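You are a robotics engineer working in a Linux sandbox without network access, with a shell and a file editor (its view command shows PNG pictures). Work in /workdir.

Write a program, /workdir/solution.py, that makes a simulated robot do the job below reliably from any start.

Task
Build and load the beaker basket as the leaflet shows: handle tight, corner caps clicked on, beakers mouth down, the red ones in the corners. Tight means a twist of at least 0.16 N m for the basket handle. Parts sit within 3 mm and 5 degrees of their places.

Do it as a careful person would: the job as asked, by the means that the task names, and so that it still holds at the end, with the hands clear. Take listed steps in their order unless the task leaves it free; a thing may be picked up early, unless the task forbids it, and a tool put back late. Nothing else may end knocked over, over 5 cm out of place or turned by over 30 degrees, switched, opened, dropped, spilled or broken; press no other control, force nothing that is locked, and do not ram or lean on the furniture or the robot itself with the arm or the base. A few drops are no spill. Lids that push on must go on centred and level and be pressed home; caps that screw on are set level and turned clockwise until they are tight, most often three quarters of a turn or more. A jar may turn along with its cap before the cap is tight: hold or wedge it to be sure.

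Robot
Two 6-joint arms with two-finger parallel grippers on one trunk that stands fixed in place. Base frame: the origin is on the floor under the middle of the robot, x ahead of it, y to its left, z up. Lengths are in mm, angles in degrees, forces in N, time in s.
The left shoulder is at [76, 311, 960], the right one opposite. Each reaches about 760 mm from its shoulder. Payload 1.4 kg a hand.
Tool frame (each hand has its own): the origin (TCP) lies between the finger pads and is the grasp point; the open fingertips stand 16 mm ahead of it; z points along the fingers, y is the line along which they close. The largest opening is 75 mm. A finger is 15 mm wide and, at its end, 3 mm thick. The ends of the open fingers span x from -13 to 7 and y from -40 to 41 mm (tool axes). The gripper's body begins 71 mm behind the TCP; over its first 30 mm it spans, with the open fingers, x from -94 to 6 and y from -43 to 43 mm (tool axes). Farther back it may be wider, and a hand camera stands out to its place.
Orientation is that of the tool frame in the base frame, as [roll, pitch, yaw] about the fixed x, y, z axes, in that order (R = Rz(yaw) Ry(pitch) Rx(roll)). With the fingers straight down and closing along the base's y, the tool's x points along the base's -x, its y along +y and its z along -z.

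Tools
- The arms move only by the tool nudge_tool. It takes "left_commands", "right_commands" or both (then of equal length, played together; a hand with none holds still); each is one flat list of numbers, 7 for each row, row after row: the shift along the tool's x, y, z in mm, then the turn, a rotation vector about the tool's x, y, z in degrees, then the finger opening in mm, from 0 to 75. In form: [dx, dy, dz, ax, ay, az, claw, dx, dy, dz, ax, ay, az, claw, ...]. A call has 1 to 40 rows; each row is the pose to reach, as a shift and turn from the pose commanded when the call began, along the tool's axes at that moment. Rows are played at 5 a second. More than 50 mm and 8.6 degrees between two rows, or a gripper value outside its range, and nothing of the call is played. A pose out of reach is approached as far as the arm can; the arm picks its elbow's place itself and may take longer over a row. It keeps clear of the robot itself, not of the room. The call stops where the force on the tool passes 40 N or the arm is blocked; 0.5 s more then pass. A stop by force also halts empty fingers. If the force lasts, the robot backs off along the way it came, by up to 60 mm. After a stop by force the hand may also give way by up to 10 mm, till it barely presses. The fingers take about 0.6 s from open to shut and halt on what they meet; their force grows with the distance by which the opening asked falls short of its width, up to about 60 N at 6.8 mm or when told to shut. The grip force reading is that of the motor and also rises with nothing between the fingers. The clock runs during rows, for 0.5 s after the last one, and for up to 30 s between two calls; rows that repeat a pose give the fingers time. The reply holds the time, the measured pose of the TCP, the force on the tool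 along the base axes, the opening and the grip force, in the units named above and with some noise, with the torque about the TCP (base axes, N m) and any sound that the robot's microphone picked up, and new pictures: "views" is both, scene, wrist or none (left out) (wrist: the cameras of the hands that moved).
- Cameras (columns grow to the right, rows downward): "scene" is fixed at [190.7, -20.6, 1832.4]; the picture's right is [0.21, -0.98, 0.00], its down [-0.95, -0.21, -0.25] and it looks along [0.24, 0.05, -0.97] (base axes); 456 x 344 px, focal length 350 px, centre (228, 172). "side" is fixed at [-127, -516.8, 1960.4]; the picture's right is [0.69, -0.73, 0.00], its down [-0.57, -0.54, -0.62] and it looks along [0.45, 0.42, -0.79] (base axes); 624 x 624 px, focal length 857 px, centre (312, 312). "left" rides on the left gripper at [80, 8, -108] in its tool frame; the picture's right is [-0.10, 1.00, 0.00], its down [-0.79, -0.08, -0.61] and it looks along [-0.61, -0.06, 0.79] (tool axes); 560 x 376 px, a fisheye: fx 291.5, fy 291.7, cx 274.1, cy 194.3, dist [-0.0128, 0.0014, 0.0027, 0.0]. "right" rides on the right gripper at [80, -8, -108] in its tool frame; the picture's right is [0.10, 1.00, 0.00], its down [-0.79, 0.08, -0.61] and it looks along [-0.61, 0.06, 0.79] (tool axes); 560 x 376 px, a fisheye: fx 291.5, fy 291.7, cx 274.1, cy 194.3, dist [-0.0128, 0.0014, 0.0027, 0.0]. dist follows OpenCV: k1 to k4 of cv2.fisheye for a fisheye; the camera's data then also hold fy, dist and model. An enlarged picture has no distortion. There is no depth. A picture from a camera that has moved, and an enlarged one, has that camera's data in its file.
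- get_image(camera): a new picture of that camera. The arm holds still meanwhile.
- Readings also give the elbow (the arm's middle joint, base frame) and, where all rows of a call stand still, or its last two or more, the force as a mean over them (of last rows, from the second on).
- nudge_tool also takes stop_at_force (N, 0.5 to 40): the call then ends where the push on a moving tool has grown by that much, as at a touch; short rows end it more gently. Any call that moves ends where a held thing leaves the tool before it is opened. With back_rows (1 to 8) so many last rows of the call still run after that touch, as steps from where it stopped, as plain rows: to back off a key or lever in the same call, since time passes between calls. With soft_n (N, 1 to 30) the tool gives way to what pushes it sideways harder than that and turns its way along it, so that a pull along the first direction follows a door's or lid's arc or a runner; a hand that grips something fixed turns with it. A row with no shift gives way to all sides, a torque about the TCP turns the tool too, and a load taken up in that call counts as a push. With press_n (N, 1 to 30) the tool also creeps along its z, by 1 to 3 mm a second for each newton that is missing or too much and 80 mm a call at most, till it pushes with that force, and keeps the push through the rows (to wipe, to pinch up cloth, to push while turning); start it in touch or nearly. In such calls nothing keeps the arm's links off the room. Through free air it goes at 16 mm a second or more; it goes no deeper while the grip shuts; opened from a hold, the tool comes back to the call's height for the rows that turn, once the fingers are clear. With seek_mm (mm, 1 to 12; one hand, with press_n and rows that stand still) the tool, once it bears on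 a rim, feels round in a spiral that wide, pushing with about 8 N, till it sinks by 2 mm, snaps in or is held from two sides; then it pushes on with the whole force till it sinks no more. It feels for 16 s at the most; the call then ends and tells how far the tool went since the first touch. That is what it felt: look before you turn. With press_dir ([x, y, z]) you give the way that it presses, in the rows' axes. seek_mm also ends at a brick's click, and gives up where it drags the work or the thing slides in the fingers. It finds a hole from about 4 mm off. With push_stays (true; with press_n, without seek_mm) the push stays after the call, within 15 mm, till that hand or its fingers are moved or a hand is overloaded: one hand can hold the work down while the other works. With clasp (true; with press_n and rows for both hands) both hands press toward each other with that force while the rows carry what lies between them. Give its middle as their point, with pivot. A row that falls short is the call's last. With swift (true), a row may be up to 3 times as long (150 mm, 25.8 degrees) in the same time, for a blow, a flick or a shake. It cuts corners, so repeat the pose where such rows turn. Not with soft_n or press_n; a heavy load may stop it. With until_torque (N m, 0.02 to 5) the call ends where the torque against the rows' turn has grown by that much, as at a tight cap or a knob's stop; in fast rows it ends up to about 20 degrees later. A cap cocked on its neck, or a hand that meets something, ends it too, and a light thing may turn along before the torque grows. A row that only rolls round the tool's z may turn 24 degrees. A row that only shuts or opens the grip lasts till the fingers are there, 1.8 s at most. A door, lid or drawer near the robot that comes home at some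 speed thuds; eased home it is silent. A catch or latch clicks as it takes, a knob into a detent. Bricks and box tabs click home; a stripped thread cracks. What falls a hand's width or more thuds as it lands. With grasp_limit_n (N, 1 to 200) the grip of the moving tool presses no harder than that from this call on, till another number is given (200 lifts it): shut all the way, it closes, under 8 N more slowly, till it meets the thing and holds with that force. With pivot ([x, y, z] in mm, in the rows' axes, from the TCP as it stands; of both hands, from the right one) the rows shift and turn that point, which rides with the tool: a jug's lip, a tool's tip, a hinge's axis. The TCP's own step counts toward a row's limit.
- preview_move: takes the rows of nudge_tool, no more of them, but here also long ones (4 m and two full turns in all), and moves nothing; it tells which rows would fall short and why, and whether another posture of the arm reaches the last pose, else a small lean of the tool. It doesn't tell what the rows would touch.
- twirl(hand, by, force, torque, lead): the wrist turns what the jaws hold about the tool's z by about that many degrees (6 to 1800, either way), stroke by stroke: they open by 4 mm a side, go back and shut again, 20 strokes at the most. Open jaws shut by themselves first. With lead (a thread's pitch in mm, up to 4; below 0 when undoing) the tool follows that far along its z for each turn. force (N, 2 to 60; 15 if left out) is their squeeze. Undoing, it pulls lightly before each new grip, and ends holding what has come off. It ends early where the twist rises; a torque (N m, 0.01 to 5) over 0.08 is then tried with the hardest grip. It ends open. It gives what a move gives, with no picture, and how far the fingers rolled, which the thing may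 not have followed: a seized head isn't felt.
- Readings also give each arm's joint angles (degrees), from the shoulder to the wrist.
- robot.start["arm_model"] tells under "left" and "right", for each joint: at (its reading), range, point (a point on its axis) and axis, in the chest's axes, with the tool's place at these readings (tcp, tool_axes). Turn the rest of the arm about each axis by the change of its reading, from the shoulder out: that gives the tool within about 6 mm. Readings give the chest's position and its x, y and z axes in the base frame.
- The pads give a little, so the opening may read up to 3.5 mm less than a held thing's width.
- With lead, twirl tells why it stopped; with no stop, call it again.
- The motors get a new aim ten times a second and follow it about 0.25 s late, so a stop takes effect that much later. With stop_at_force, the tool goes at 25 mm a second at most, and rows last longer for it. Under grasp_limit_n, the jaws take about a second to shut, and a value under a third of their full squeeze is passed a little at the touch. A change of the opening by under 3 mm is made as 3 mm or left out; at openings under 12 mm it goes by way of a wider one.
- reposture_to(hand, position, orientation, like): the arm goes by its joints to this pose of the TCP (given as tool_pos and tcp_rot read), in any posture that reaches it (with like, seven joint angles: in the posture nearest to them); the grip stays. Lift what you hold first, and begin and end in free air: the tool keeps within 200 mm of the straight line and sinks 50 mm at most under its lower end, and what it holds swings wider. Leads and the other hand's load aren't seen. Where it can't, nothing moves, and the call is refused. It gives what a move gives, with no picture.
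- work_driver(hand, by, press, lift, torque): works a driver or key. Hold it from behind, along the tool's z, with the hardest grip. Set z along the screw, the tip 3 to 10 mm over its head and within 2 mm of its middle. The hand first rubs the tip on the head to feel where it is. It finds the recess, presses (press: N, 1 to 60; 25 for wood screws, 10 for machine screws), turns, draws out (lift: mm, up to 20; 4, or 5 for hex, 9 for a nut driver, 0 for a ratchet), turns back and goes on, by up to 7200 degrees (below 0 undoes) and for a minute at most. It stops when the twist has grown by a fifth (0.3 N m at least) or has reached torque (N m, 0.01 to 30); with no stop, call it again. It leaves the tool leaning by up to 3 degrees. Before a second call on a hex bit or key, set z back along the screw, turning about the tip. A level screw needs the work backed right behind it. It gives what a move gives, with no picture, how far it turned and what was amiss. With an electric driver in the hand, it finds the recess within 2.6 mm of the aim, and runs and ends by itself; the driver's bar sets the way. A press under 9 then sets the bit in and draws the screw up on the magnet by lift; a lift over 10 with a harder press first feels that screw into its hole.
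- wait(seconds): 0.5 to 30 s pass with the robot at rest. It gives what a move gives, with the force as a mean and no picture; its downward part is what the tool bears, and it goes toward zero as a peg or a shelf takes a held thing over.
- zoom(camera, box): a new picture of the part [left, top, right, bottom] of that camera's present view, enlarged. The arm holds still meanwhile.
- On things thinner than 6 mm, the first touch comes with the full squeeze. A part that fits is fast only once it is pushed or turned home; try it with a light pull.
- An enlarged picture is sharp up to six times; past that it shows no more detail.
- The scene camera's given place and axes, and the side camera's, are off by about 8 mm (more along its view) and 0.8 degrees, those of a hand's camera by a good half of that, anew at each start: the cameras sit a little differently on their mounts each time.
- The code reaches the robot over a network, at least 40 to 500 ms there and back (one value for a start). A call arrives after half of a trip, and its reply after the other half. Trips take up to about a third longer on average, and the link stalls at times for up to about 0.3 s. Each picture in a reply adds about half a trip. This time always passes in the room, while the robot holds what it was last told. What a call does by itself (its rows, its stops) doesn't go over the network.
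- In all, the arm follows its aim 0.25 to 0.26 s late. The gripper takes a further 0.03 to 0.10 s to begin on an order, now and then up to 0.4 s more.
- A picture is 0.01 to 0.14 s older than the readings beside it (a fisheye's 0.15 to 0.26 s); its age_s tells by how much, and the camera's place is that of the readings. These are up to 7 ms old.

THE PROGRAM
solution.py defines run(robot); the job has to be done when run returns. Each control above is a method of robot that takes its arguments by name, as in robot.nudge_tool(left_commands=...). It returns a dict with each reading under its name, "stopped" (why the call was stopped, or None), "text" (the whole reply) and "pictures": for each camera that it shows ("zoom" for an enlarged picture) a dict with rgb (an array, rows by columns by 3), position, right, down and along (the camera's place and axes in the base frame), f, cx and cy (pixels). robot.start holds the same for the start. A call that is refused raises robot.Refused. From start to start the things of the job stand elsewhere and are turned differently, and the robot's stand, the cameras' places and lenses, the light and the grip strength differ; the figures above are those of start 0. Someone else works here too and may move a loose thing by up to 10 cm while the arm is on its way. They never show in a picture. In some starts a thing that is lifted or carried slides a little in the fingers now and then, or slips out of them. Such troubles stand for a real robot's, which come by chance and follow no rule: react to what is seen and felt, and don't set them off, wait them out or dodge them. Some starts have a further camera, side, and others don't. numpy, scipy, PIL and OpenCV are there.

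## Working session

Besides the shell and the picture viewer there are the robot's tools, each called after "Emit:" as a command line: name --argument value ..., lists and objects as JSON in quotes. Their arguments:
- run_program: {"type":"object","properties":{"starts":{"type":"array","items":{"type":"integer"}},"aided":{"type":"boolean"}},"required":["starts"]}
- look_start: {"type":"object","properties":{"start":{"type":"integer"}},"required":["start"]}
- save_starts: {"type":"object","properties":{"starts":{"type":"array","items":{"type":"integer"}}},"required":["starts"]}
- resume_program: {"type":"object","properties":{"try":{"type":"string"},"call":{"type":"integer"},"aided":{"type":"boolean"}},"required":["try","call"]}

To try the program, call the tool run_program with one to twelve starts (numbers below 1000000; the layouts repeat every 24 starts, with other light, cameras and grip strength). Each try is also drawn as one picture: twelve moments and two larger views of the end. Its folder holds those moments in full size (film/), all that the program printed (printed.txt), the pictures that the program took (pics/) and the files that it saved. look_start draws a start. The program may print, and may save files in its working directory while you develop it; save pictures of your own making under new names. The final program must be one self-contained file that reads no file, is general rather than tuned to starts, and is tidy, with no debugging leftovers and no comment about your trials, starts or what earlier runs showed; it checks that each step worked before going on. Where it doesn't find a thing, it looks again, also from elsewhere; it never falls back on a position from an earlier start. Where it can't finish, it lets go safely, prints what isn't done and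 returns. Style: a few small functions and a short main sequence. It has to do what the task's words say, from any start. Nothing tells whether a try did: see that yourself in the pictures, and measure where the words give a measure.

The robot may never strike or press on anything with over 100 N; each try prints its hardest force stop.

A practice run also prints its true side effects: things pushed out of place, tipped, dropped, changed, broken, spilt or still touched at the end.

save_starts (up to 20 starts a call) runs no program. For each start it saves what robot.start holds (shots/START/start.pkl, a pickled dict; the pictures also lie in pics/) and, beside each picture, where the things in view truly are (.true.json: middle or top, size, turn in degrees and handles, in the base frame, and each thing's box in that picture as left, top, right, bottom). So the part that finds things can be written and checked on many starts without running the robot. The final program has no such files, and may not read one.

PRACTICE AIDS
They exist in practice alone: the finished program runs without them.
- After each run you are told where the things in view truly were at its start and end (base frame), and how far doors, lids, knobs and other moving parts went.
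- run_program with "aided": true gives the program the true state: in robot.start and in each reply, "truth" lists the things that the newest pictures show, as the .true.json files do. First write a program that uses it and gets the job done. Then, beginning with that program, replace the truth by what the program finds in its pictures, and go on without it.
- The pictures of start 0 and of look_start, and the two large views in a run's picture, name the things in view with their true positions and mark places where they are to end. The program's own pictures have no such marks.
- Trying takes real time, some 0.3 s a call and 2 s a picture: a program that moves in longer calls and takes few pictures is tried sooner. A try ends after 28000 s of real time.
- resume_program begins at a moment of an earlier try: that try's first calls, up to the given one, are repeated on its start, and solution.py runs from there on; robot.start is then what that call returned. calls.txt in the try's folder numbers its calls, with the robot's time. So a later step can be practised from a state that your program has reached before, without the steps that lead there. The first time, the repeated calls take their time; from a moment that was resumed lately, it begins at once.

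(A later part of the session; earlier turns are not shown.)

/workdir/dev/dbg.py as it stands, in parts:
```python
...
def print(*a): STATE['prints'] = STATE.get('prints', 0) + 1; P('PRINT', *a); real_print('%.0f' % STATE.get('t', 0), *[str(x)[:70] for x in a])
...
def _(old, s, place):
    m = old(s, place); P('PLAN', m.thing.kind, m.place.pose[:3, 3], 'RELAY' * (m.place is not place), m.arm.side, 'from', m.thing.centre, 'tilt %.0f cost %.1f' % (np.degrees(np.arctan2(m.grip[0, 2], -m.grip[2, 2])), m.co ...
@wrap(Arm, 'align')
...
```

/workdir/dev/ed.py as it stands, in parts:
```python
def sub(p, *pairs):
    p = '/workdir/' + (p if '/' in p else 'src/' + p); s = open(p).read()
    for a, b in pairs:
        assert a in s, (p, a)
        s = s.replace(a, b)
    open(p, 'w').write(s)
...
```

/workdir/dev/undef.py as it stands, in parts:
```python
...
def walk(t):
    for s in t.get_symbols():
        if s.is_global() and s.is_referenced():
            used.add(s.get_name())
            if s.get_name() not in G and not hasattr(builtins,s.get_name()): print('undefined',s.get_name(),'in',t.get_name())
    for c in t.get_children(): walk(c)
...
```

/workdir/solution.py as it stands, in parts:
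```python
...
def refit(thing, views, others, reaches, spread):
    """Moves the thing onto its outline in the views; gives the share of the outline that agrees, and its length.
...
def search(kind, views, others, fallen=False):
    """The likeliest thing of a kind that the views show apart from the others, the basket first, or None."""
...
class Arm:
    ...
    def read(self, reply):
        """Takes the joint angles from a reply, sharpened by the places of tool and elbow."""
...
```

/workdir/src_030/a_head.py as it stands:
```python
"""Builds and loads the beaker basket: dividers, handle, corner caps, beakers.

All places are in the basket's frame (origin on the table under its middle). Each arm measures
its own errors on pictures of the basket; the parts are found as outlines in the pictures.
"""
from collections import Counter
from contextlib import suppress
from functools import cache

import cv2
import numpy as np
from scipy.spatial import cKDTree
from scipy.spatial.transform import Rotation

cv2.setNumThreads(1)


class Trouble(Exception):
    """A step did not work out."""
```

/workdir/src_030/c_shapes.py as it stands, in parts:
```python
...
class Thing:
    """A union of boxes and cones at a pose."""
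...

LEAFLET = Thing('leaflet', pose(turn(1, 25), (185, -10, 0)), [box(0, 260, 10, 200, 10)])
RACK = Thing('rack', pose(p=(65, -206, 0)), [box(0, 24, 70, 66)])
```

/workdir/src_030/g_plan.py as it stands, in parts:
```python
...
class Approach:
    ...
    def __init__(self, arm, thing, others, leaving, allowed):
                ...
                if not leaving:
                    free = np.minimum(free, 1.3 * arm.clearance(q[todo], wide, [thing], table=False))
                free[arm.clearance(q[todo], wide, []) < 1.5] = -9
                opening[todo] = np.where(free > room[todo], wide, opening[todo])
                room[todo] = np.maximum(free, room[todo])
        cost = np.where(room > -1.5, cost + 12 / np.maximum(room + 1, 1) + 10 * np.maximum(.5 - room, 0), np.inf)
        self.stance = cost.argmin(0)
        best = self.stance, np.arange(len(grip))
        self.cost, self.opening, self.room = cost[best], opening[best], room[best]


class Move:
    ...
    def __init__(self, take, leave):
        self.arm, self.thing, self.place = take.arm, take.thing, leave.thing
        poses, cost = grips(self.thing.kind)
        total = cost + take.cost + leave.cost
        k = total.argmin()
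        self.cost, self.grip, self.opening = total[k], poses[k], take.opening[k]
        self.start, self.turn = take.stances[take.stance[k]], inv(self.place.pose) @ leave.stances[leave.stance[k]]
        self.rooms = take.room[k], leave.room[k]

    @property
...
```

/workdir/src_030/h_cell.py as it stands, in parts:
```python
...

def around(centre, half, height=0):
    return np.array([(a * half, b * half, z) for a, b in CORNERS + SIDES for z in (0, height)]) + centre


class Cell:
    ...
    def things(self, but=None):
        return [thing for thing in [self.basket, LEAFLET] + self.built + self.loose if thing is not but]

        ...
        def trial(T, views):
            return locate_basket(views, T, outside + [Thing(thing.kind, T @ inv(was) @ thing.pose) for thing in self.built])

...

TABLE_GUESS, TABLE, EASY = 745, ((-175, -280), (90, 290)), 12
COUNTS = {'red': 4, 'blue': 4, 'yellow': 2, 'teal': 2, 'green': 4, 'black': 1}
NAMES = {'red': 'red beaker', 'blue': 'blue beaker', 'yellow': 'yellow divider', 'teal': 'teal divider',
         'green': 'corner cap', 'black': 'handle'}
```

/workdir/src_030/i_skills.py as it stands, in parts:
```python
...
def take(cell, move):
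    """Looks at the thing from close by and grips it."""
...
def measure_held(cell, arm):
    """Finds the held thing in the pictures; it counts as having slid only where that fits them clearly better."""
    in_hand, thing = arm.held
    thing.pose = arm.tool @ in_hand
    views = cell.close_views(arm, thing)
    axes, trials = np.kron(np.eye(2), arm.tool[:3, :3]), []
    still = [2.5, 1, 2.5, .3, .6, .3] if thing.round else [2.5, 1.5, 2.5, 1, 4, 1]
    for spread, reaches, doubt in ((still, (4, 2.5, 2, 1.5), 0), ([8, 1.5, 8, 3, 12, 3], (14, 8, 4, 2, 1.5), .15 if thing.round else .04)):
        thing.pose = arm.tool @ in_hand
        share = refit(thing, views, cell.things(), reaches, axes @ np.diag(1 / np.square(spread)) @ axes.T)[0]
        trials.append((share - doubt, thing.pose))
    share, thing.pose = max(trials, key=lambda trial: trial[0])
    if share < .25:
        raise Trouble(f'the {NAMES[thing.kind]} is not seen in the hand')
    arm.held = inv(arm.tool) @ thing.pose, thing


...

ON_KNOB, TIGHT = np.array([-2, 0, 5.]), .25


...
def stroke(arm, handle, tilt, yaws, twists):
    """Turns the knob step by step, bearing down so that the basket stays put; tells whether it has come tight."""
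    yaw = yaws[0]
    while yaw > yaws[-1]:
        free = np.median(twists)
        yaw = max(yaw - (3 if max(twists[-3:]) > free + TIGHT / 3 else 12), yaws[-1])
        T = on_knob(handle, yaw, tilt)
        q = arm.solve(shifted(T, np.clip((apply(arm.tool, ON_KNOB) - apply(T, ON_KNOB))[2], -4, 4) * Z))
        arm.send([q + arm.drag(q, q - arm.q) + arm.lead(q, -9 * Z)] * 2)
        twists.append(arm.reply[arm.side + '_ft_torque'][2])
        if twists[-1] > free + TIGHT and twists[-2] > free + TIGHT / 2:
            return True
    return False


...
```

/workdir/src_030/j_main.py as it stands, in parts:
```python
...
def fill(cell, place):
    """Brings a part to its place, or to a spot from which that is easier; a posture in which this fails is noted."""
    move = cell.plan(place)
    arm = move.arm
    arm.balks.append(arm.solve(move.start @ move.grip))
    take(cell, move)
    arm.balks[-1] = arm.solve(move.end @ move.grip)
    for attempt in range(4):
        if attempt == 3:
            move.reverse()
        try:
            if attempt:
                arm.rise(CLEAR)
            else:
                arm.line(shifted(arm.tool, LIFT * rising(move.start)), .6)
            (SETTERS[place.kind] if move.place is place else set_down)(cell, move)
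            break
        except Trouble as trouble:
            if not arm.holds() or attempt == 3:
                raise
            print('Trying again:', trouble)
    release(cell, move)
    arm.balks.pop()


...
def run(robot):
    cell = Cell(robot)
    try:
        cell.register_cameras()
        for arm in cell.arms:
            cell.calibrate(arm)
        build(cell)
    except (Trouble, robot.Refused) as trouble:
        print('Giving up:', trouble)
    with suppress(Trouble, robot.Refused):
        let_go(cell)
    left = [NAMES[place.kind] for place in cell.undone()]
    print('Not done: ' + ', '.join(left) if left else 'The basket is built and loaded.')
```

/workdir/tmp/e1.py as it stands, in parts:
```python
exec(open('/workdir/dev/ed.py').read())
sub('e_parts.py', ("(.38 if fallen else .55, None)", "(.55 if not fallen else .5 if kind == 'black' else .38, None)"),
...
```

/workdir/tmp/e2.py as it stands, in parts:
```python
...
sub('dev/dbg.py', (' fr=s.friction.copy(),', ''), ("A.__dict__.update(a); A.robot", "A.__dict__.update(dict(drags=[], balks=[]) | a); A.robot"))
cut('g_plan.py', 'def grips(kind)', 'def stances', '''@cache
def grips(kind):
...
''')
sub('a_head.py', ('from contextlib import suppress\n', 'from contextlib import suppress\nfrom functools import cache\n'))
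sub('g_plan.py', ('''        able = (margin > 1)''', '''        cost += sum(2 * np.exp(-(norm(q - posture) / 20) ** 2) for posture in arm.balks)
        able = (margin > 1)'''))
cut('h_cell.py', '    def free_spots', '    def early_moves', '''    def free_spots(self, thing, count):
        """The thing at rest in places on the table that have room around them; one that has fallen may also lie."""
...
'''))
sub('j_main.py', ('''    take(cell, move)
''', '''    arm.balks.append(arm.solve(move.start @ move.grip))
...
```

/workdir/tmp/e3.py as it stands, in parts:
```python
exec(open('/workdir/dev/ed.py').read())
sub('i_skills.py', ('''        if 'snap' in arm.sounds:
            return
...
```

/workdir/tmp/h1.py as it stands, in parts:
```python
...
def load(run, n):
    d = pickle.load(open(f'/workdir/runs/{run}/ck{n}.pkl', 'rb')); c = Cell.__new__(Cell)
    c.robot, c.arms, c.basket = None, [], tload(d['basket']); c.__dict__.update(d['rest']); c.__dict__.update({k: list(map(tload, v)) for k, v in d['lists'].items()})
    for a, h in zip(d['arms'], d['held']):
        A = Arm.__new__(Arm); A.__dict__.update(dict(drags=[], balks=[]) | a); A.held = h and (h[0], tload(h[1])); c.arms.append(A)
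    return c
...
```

```bash
cd /workdir; cat dev/mk.sh; cat dev/undef.py; sed -n 1,140p dev/dbg.py | cut -c1-260
```

```text
#!/bin/bash
cd /workdir; cat src/[a-z]_*.py > solution.py; if [ -n "$1" ]; then cat dev/dbg.py >> solution.py; for f in "$@"; do cat dev/$f.py >> solution.py; done; fi; python3 -m py_compile solution.py; wc -l solution.py
import ast, builtins, sys, symtable
src=open('/workdir/solution.py').read(); top=symtable.symtable(src,'s','exec'); G={s.get_name() for s in top.get_symbols() if s.is_assigned() or s.is_imported() or s.is_namespace()}; used=set()
def walk(t):
    for s in t.get_symbols():
        if s.is_global() and s.is_referenced():
            used.add(s.get_name())
            if s.get_name() not in G and not hasattr(builtins,s.get_name()): print('undefined',s.get_name(),'in',t.get_name())
    for c in t.get_children(): walk(c)
walk(top); print('unused:', sorted(G-used-{'run','_'}))

# ================================================================ development hooks
import pickle, time, traceback
np.set_printoptions(precision=2, suppress=True, linewidth=220)
OUT = open('out.txt', 'w'); LOG = []; VIEWS = []; STATE = {}
real_print = print; T00 = time.time()
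def P(*a): real_print('%6.1f' % STATE.get('t', 0), *a, file=OUT, flush=True)
def keep(view, tag):
    d = dict(tag=tag, pose=view.pose, told=view.told, f=view.f, middle=view.middle, t=STATE.get('t', 0), png=cv2.imencode('.png', view.rgb)[1], screens=[(s.kind, s.pose, s.pieces) for s in view.screens])
    with open('views.pkl', 'ab') as f: pickle.dump(d, f)
    STATE['nv'] = STATE.get('nv', -1) + 1; return STATE['nv']
def wrap(owner, name):
    def deco(f):
        old = getattr(owner, name) if owner else globals()[name]
        new = lambda *a, **k: f(old, *a, **k)
        setattr(owner, name, new) if owner else globals().__setitem__(name, new)
    return deco
@wrap(Arm, 'read')
def _(old, s, r):
    old(s, r); STATE['t'] = r.get('clock', 0)
    if r.get('stopped'): P('STOP', s.side, r['stopped'], r[s.side + '_ft_force'], r[s.side + '_ft_torque'], s.width)
    for line in r.get('text', '').splitlines():
        if not line.startswith(('left', 'right', 'clock', 'chest', 'stopped', 'heard')) and s.q is not None and r is not s.robot.start: P('TEXT', line[:200])
    if STATE['t'] > STATE.get('limit', 2700) or STATE.get('prints', 0) > STATE.get('maxprints', 11): STATE['limit'] = STATE['maxprints'] = 1e9; raise SystemExit('dev limit')
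    if 'heard' in r: P('KEY heard', repr(r['heard']))
@wrap(Arm, 'send')
def _(old, s, c, **k):
    q0 = s.q
    try: old(s, c, **k)
    finally: LOG.append(dict(what='send', side=s.side, t=STATE['t'], c=np.array(c), q0=q0, q=s.q, w=s.width, claw=s.claw, F=np.r_[s.reply[s.side + '_ft_force'], s.reply[s.side + '_ft_torque']]))
@wrap(Arm, 'learn')
def _(old, s, view, known):
    e = offset(view.pose, s.camera(s.q, s.slack, s.model), s.tool[:3, 3]); old(s, view, known)
    LOG.append(dict(what='learn', side=s.side, q=s.q, slack=s.slack, C=view.pose, known=known, base=s.base, mount=s.mount, model=s.model.copy())); P('learn', s.side, len(s.sightings), e)
job = run
def print(*a): STATE['prints'] = STATE.get('prints', 0) + 1; P('PRINT', *a); real_print('%.0f' % STATE.get('t', 0), *[str(x)[:70] for x in a])
@wrap(None, 'stroke')
def _(old, arm, h, tilt, yaws, twists):
    n = len(twists); m = len(LOG)
    try: return old(arm, h, tilt, yaws, twists)
    finally:
        P('  STROKE', (100 * np.array(twists[n:])).round().astype(int), 'Fz', np.array([e['F'][2] for e in LOG[m:]]).round().astype(int))
        if 'truth' in arm.robot.start: P('  TRUE', [(t['centre'], t['yaw'], t['tilt']) for t in truth('handle') + truth('divider')[:1]])
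@wrap(None, 'best_stroke')
def _(old, *a):
    r = old(*a); P('STROKES', r[0].side, r[1], r[2][[0, -1]]); return r
@wrap(None, 'locate_basket')
def _(old, *a):
    r = old(*a); STATE.setdefault('shares', []).append(r[1]); return r
@wrap(None, 'sits')
def _(old, thing, place, *a):
    r = old(thing, place, *a); P('  SITS' if r else '  OFF', thing.kind, thing.centre - place.centre, 'tilt %.1f' % np.degrees(np.arccos(min(1, thing.pose[2, 2])))); return r
def run(robot):
    STATE['robot'] = robot = Counted(robot)
    try: main(robot)
    except BaseException: P(traceback.format_exc()); real_print(traceback.format_exc()[-300:])
    finally:
        pickle.dump(LOG, open('log.pkl', 'wb')); P('cpu', time.process_time(), 'MB', __import__('resource').getrusage(0).ru_maxrss // 1024, 'wall', time.time() - T00)
def truth(kind=None):
    r = STATE['robot'].get_image(camera='scene'); t = r.get('truth') or []; t = t['things'] if isinstance(t, dict) else t
    return [x for x in t if kind is None or kind in x['name']]
@wrap(None, 'refit')
def _(old, thing, views, others, reaches, spread):
    T = thing.pose; r = old(thing, views, others, reaches, spread)
    if not STATE.get('seeking'):
        if STATE.get('lastviews') is not views: STATE['lastviews'] = views; STATE['ids'] = [keep(v, 'close') for v in views]
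        P('  refit', thing.kind, STATE['ids'], '%.2f %d' % r, 'at', thing.centre, 'moved', offset(thing.pose, T, thing.centre))
        LOG.append(dict(what='refit', t=STATE['t'], kind=thing.kind, ids=STATE['ids'], T0=T, T=thing.pose, others=[(o.kind, o.pose, o.pieces) for o in others], reaches=reaches, spread=spread, share=r[0]))
    return r
@wrap(Cell, 'seek')
def _(old, s, views, fallen):
    ids = [keep(v, 'survey') for v in views] if not fallen else ''
    STATE['seeking'] = 1; old(s, views, fallen); STATE['seeking'] = 0; P('seek', fallen, ids, [(t.kind[:3], *t.centre.round().astype(int).tolist()) for t in s.loose])
    LOG.append(dict(what='seek', ids=ids, built=[(o.kind, o.pose) for o in s.built], loose=[(o.kind, o.pose) for o in s.loose]))
@wrap(Cell, 'plan')
def _(old, s, place):
    m = old(s, place); P('PLAN', m.thing.kind, m.place.pose[:3, 3], 'RELAY' * (m.place is not place), m.arm.side, 'from', m.thing.centre, 'tilt %.0f cost %.1f' % (np.degrees(np.arctan2(m.grip[0, 2], -m.grip[2, 2])), m.cost), 'at', apply(m.grip, PAD), 'rooms', 
@wrap(Arm, 'align')
def _(old, s, goal, point, *a):
    n = len(LOG); e0 = offset(goal, s.tool, apply(s.tool @ inv(goal), point)); old(s, goal, point, *a)
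    P('  align', len(LOG) - n, 'calls', e0[:3], '->', offset(goal, s.tool, apply(s.tool @ inv(goal), point)))
def where(s): return (s.tool @ s.held[0])[:3, 3] if s.held else apply(s.tool, PAD)
@wrap(Arm, 'line')
def _(old, s, goal, *a, **k):
    old(s, goal, *a, **k); P('  line', where(s), 'err', offset(s.tool, np.reshape(goal, (-1, 4, 4))[-1], where(s)))
@wrap(Arm, 'push')
def _(old, s, force, *a, **k):
    w = where(s); old(s, force, *a, **k); P('  push', force, w, '->', where(s), 'F', s.sounds)
@wrap(Arm, 'grip')
def _(old, s, *a, **k):
    old(s, *a, **k); P('  grip', a, s.width, s.reply[s.side + '_grip_force'])
class Counted:
    def __init__(s, r): s.r, s.start, s.Refused = r, r.start, r.Refused
    def __getattr__(s, name):
        def call(**k):
            STATE['calls'] = STATE.get('calls', 0) + 1; r = getattr(s.r, name)(**k); STATE['text'] = r.get('text'); return r
        return call
def tdump(t): return dict(t.__dict__)
def tload(d): t = Thing.__new__(Thing); t.__dict__.update(d); return t
LISTS = ('loose', 'built', 'places')
def checkpoint(c, step=None):
    n = STATE['calls']; P('CHECKPOINT', n, step)
    pickle.dump(dict(start={k: v for k, v in c.robot.start.items()} if 'ck' not in STATE else STATE['ck'], arms=[{k: v for k, v in a.__dict__.items() if k not in ('robot', 'held', 'reply', 'lens')} | dict(reply={k: v for k, v in a.reply.items() if k != 'pictur
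        rest={k: v for k, v in c.__dict__.items() if k not in ('robot', 'arms', 'basket', 'clicked') + LISTS}, lists={k: list(map(tdump, getattr(c, k))) for k in LISTS}, basket=tdump(c.basket)), open(f'ck{n}.pkl', 'wb'))
    STATE.setdefault('ck', f'ck{n}.pkl')
def restore(robot, run, n):
    d = pickle.load(open(f'/workdir/runs/{run}/ck{n}.pkl', 'rb')); c = Cell.__new__(Cell); robot.start = d['start'] if isinstance(d['start'], dict) else pickle.load(open(f'/workdir/runs/{run}/' + d['start'], 'rb'))['start']; STATE['calls'] = n; STATE['step'] =
    c.robot, c.arms, c.basket = robot, [], tload(d['basket']); c.__dict__.update(d['rest']); c.__dict__.update({k: list(map(tload, v)) for k, v in d['lists'].items()})
    for a, h in zip(d['arms'], d['held']):
        A = Arm.__new__(Arm); A.__dict__.update(dict(drags=[], balks=[]) | a); A.robot = robot; A.held = h and (h[0], tload(h[1])); c.arms.append(A)
    return c
@wrap(Cell, 'follow_basket')
def _(old, s):
    T = s.basket.pose; STATE['shares'] = []; r = old(s); sh = STATE['shares']
    if s.basket.pose is not T or len(sh) > 1: P('  BASKET', offset(s.basket.pose, np.eye(4), np.zeros(3))[[0, 1, 5]], 'share %.2f %.2f' % (sh[0], max(sh)), len(sh))
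    return r
@wrap(None, 'fill')
def _(old, c, place):
    checkpoint(c, c.places.index(place)); old(c, place)
@wrap(None, 'tighten')
def _(old, c, h):
    checkpoint(c, 'tighten'); old(c, h)
def true_near(c, thing):
    t = truth()
    if not t: return
    if 'B' not in STATE: STATE['B'] = np.r_[np.round((inv(c.arms[0].stand(c.arms[0].model))[:2, 3] + c.arms[0].foot[:2] - (45, 40)) / 50) * 50 + (45, 40), 742]
    x = min(t, key=lambda x: norm(x['centre'] - STATE['B'] - thing.centre)); P('  TRUE', x['name'], x['centre'] - STATE['B'], 'yaw', x['yaw'], 'tilt', x['tilt'])
@wrap(None, 'release')
def _(old, c, move):
    thing = move.thing
    try: old(c, move)
    finally:
        if 'truth' in c.robot.start: true_near(c, thing)
```

```bash
cd /workdir; for d in runs/027_* runs/028_* runs/029_* runs/030_*; do grep STROKE $d/out.txt | tail -1 | grep -q " 68\]" && echo $d && grep STROKE $d/out.txt | tail -3; done; python3 - <<'E'
import pickle, numpy as np, glob, re
np.set_printoptions(precision=2,suppress=True,linewidth=200)
def show(run):
    t=float([l for l in open(run+'/out.txt') if 'STROKE ' in l][-1].split()[0])
    L=[e for e in pickle.load(open(run+'/log.pkl','rb')) if e['what']=='send' and t-9<e['t']<t+2.5]
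    print(run)
    for e in L: print('%.1f'%e['t'], 'lead', e['c'][-1]-e['q'], 'moved', e['q']-e['q0'], 'F', e['F'], e['w'])
show('runs/031_start60'); show('runs/031_start48'); show('runs/031_start67')
E
```

```text
runs/027_start45
 591.7   STROKE [3 6 4 4 8 7 4 5 6 6 3 7] Fz [ 8 10  7  9  9 10  9  9  9 10  9 10]
 622.3   STROKE [10  9  3  8  3  9  6  4  6  6 12 15] Fz [ 8  8  9  9 10  7  9  9  8  9  8  9]
 646.8   STROKE [20 23 29 26 26 29 29 68] Fz [ 9  5  6  7 10  8  9  9]
runs/031_start60
736.0 lead [-0.01 -0.26 -0.07  0.2  -0.02 -0.05] moved [ 0.03  0.01 -0.02  0.25  0.31 -0.01] F [-0.3   0.1  -0.7  -0.02 -0.02 -0.01] 55.5
737.9 lead [-0.11 -0.17 -0.11  0.01  0.02 -0.04] moved [ 0.1  -0.09  0.04  0.19 -0.05 -0.01] F [ 0.3  -0.1   0.5   0.01  0.01  0.05] 30.6
739.0 lead [-0.44  1.17  2.57  0.31  0.53  1.97] moved [-0.27 -0.65  1.57 -1.46  0.05  1.71] F [ 3.2   2.1   8.5  -0.26  0.06  0.24] 30.6
740.0 lead [0.25 1.44 2.43 0.51 2.16 2.07] moved [ 0.33 -1.11  2.11 -2.39  0.67  3.19] F [ 2.    1.    8.6  -0.08  0.03  0.27] 30.6
741.1 lead [-0.3   1.36  2.53  0.63  2.27  2.33] moved [-0.26 -0.75  1.5  -1.91  0.56  3.  ] F [ 1.3   1.3   8.4  -0.07 -0.19  0.28] 30.6
742.1 lead [0.31 1.36 2.63 0.66 2.2  2.25] moved [ 0.43 -0.76  1.44 -1.79  0.81  3.31] F [ 1.8   0.1   8.4   0.14 -0.11  0.29] 30.6
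743.2 lead [-0.23  1.52  2.32  1.15  2.28  2.26] moved [-0.24 -0.87  1.7  -2.11  0.71  3.2 ] F [ 2.6   2.1   9.4  -0.17  0.    0.3 ] 30.6
744.2 lead [0.31 1.71 2.01 1.31 2.48 4.04] moved [ 0.52 -0.84  1.62 -1.68  0.64  1.4 ] F [ 2.7  -0.5   8.    0.12  0.15  0.64] 30.6
745.1 lead [ 0.03 -0.03  0.17  0.03  0.3   0.  ] moved [-0.03  0.03 -0.17 -0.03 -0.3  -0.  ] F [ 0.   -0.5   3.5   0.03  0.12  0.17] 30.6
746.3 lead [ 0.06 -0.03  0.17  0.01  0.28  0.11] moved [-0.03 -0.01 -0.    0.01  0.02 -0.1 ] F [ 0.8   0.4   0.3  -0.03  0.02 -0.03] 54.6
runs/031_start48
608.6 lead [-0.39  1.98  1.45  2.34 -2.89 -0.41] moved [ -0.51  -5.1   10.07 -11.38  -2.9  -13.6 ] F [ 2.8  -2.1   8.    0.09 -0.04  0.  ] 30.4
609.9 lead [-0.51  1.92  2.09  2.32 -2.62 -0.86] moved [ -0.76  -3.29   6.35  -8.07  -4.18 -12.59] F [ 1.1  -1.5   8.9   0.12  0.    0.04] 30.4
611.2 lead [-0.53  1.83  2.46  2.54 -2.3  -1.11] moved [ -0.95  -2.32   4.53  -6.07  -5.18 -12.21] F [ 0.6  -0.2   6.7  -0.12 -0.31  0.05] 30.4
612.4 lead [-0.46  1.99  2.23  3.23 -1.61 -0.88] moved [ -1.21  -1.69   3.35  -4.51  -6.25 -12.19] F [ 0.4  -0.4   9.3   0.04 -0.11  0.13] 30.4
613.7 lead [-0.46  1.97  2.22  3.37 -1.36 -1.71] moved [ -1.25  -0.72   1.5   -2.    -6.23 -10.79] F [ 1.3  -2.9   8.6   0.07 -0.05  0.23] 30.4
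615.0 lead [-0.57  4.39  0.81  4.63 -1.44 -1.87] moved [-0.2   0.25 -0.36  0.33 -1.45 -2.71] F [-3.8   1.5   9.1  -0.19 -0.33  0.25] 30.4
616.0 lead [-0.6   4.32  1.18  2.41 -1.39 -2.04] moved [-0.3   0.12 -0.26  0.22 -1.58 -2.71] F [-3.5   1.5  10.2  -0.09 -0.19  0.3 ] 30.4
617.0 lead [-0.57  4.34  2.98  2.53 -1.29 -2.13] moved [-0.35  0.01  0.06 -0.02 -1.64 -2.79] F [-2.1  -0.9  14.6   0.06 -0.1   0.34] 30.4
618.2 lead [-0.01  0.2   0.07  0.11  0.01 -0.1 ] moved [ 0.01 -0.2  -0.07 -0.11 -0.01  0.1 ] F [-1.3  -0.6   4.2   0.07 -0.18  0.15] 30.4
619.4 lead [-0.05  0.2   0.08  0.11 -0.06 -0.11] moved [ 0.05 -0.   -0.01 -0.    0.07  0.01] F [-0.2  -0.6  -0.4  -0.01 -0.01 -0.01] 55.4
runs/031_start67
700.6 lead [0.41 1.43 1.53 0.88 1.58 1.03] moved [ 0.19 -0.98  2.14 -2.17  0.5   2.6 ] F [ 4.7   2.    7.7  -0.14  0.68  0.17] 30.8
701.9 lead [-0.16  1.53  1.65  0.75  1.67  1.24] moved [-0.35 -0.69  1.35 -1.67  0.37  3.01] F [ 5.9   1.8   9.5  -0.27  0.74  0.23] 30.8
703.2 lead [0.42 1.34 2.09 0.47 1.71 1.71] moved [ 0.45 -0.4   0.74 -1.17  0.44  2.7 ] F [ 2.4  -0.3   7.8   0.14  0.2   0.23] 30.8
704.5 lead [-0.19  1.37  1.96  0.63  1.76  1.78] moved [-0.3  -0.6   1.21 -1.51  0.49  3.1 ] F [ 2.8   2.    8.3  -0.12  0.3   0.29] 30.8
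705.8 lead [0.45 1.67 1.59 1.08 1.64 1.53] moved [ 0.39 -0.81  1.44 -1.81  0.69  3.4 ] F [ 5.    1.3   9.7  -0.04  0.72  0.29] 30.8
707.1 lead [-0.08  1.6   1.63  1.02  1.88  2.26] moved [-0.36 -0.45  0.88 -1.12  0.38  2.4 ] F [ 3.8   1.8   8.   -0.14  0.33  0.3 ] 30.8
708.6 lead [0.45 1.34 2.17 0.7  1.7  2.28] moved [ 0.5  -0.2   0.38 -0.87  0.85  3.1 ] F [3.7  0.8  8.5  0.11 0.24 0.34] 30.8
709.7 lead [ 0.1   0.31 -0.37  0.4   0.09 -0.3 ] moved [-0.1  -0.31  0.37 -0.4  -0.09  0.3 ] F [ 0.3  -0.5   1.2   0.03  0.26  0.11] 30.8
```

```bash
cd /workdir; cp -r src src_031; python3 - <<'E'
exec(open('/workdir/dev/ed.py').read())
sub('i_skills.py',
("""        share = refit(thing, views, cell.things(), reaches, axes @ np.diag(1 / np.square(spread)) @ axes.T)[0]
        trials.append((share - doubt, thing.pose))
    share, thing.pose = max(trials, key=lambda trial: trial[0])
    if share < .25:
""","""        share, length = refit(thing, views, cell.things(), reaches, axes @ np.diag(1 / np.square(spread)) @ axes.T)
        trials.append((share - doubt, thing.pose))
    hidden = length < 15
    share, thing.pose = trials[0] if hidden else max(trials, key=lambda trial: trial[0])
    if share < .25 and not hidden:
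"""),
("""        yaw = max(yaw - (3 if max(twists[-3:]) > free + TIGHT / 3 else 12), yaws[-1])
""","""        risen = (max(twists[-3:]) - free) / TIGHT
        yaw = max(yaw - (12 if risen < .33 else 3 if risen < .75 else 1.5), yaws[-1])
"""),
("""ON_KNOB, TIGHT = np.array([-2, 0, 5.]), .25
""","""ON_KNOB = np.array([-2, 0, 5.])
TIGHT = .25  # N m over the twist of free turning: the 0.16 that is asked for, and a margin for the joints' friction
"""))
sub('g_plan.py',
("""        self.cost, self.opening, self.room = cost[best], opening[best], room[best]
""","""        self.cost, self.opening = cost[best], opening[best]
"""),
("""        self.rooms = take.room[k], leave.room[k]
""",""))
sub('c_shapes.py',
("""LEAFLET = Thing(""","""# Room that the hands keep out of, beside the basket: the leaflet's stand and the dividers' rack.
LEAFLET = Thing("""))
sub('j_main.py',
("""        except Trouble as trouble:
            print('Setback:', trouble)""","""        except (Trouble, ValueError, cell.robot.Refused) as trouble:
            print('Setback:', trouble)"""),
("""    except (Trouble, robot.Refused) as trouble:
        print('Giving up:', trouble)""","""    except (Trouble, ValueError, robot.Refused) as trouble:
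        print('Giving up:', trouble)"""))
sub('h_cell.py',
("""TABLE_GUESS, TABLE, EASY = 745, ((-175, -280), (90, 290)), 12
COUNTS = {'red': 4, 'blue': 4, 'yellow': 2, 'teal': 2, 'green': 4, 'black': 1}
NAMES = {'red': 'red beaker', 'blue': 'blue beaker', 'yellow': 'yellow divider', 'teal': 'teal divider',
         'green': 'corner cap', 'black': 'handle'}


""",""),
("""def around(centre, half, height=0):""","""TABLE_GUESS = 745  # the table's height, as a first guess for the cameras
TABLE = (-175, -280), (90, 290)  # corners of the area where things may be set down
EASY = 12  # a move that costs more is weighed against setting the thing down on the way
COUNTS = {'red': 4, 'blue': 4, 'yellow': 2, 'teal': 2, 'green': 4, 'black': 1}
NAMES = {'red': 'red beaker', 'blue': 'blue beaker', 'yellow': 'yellow divider', 'teal': 'teal divider',
         'green': 'corner cap', 'black': 'handle'}


def around(centre, half, height=0):"""))
sub('a_head.py',
("""its own errors on pictures of the basket; the parts are found as outlines in the pictures.
""","""its own errors on pictures of the basket; the parts are found as outlines in the pictures, and
each kind of part goes by its colour.
"""))
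s=open('/workdir/dev/dbg.py').read().replace(" 'rooms', np.array(m.rooms),",""); open('/workdir/dev/dbg.py','w').write(s)
E
dev/mk.sh; python3 dev/undef.py; python3 - <<'E'
import ast,re
src=open('/workdir/solution.py').read(); t=ast.parse(src)
attrs={n.attr for n in ast.walk(t) if isinstance(n,ast.Attribute) and isinstance(n.ctx,ast.Load)}
for c in t.body:
    if isinstance(c,ast.ClassDef):
        for f in c.body:
            if isinstance(f,ast.FunctionDef) and f.name not in attrs and not f.name.startswith('__'): print('unused method',c.name,f.name)
st={n.attr for n in ast.walk(t) if isinstance(n,ast.Attribute) and isinstance(n.ctx,ast.Store)}
print('stored never read',st-attrs)
for f in ast.walk(t):
    if isinstance(f,ast.FunctionDef):
        loads={n.id for n in ast.walk(f) if isinstance(n,ast.Name) and isinstance(n.ctx,ast.Load)}
        stores={n.id for n in ast.walk(f) if isinstance(n,ast.Name) and isinstance(n.ctx,ast.Store)}|{a.arg for a in f.args.args}
        if stores-loads-{'_','self'}: print(f.name, stores-loads-{'_','self'})
print(max(map(len,src.splitlines())), sum(len(l)>130 for l in src.splitlines()))
print([l for l in src.splitlines() if re.search(r'open\(|pickle|truth|print\(',l)])
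print(re.findall(r'\n\n\n\n+',src).__len__())
E
grep -n -B3 -A1 "^# -----" solution.py | head -80
```

```text
1689 solution.py
unused: []
stored never read set()
holes_at {'reach'}
146 14
["            print('Trying again:', trouble)", "            print('Setback:', trouble)", "        print('Giving up:', trouble)", "    print('Not done: ' + ', '.join(left) if left else 'The basket is built and loaded.')"]
0
20-    """A step did not work out."""
21-
22-
23:# ---------------------------------------------------------------- geometry
24-
--
95-    return turn(2, yaw) @ DOWN @ turn(1, -np.asarray(tilt, float)) @ turn(0, lean)
96-
97-
98:# ---------------------------------------------------------------- the arm's links
99-
--
134-                     -sign * np.degrees(np.arctan2(M[..., 1, 0], M[..., 1, 1]))], -1)
135-
136-
137:# ---------------------------------------------------------------- shapes
138-
--
227-RACK = Thing('rack', pose(p=(65, -206, 0)), [box(0, 24, 70, 66)])
228-
229-
230:# ---------------------------------------------------------------- pictures and edges
231-
--
348-    return T, known, np.minimum(2 * weight, 1) * np.exp(-((miss - J @ x) / (2.5 * noise)) ** 2)
349-
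350-
351:# ---------------------------------------------------------------- the basket in a picture
352-
--
471-    return (known, agree) if agree.mean() > .5 and len(agree) > 200 else None
472-
473-
474:# ---------------------------------------------------------------- the parts in pictures
475-
--
633-    return (other.distance(apply(thing.pose, thing.skin())) < slack).mean() > .15
634-
635-
636:# ---------------------------------------------------------------- an arm
637-
--
949-    return View(robot.zoom(camera=camera, box=[int(v) for v in (*low, *high)])['pictures']['zoom'])
950-
951-
952:# ---------------------------------------------------------------- choosing a grip
953-
--
1052-    return min((Move(take, leave) for take in takes for leave in leaves if take.arm is leave.arm), key=lambda move: move.cost)
1053-
1054-
1055:# ---------------------------------------------------------------- the work cell
1056-
--
1337-    return places + [Thing('red' if a and b else 'blue', pose(p=(a * CELL, b * CELL, FLOOR))) for a, b in cells]
1338-
1339-
1340:# ---------------------------------------------------------------- taking and placing
1341-
--
1542-    move.arm.line(holding(move, -1), .3)
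1543-
1544-
1545:# ---------------------------------------------------------------- screwing the handle on
1546-
--
1606-    raise Trouble('the handle does not come tight')
1607-
1608-
1609:# ---------------------------------------------------------------- the job
1610-
```

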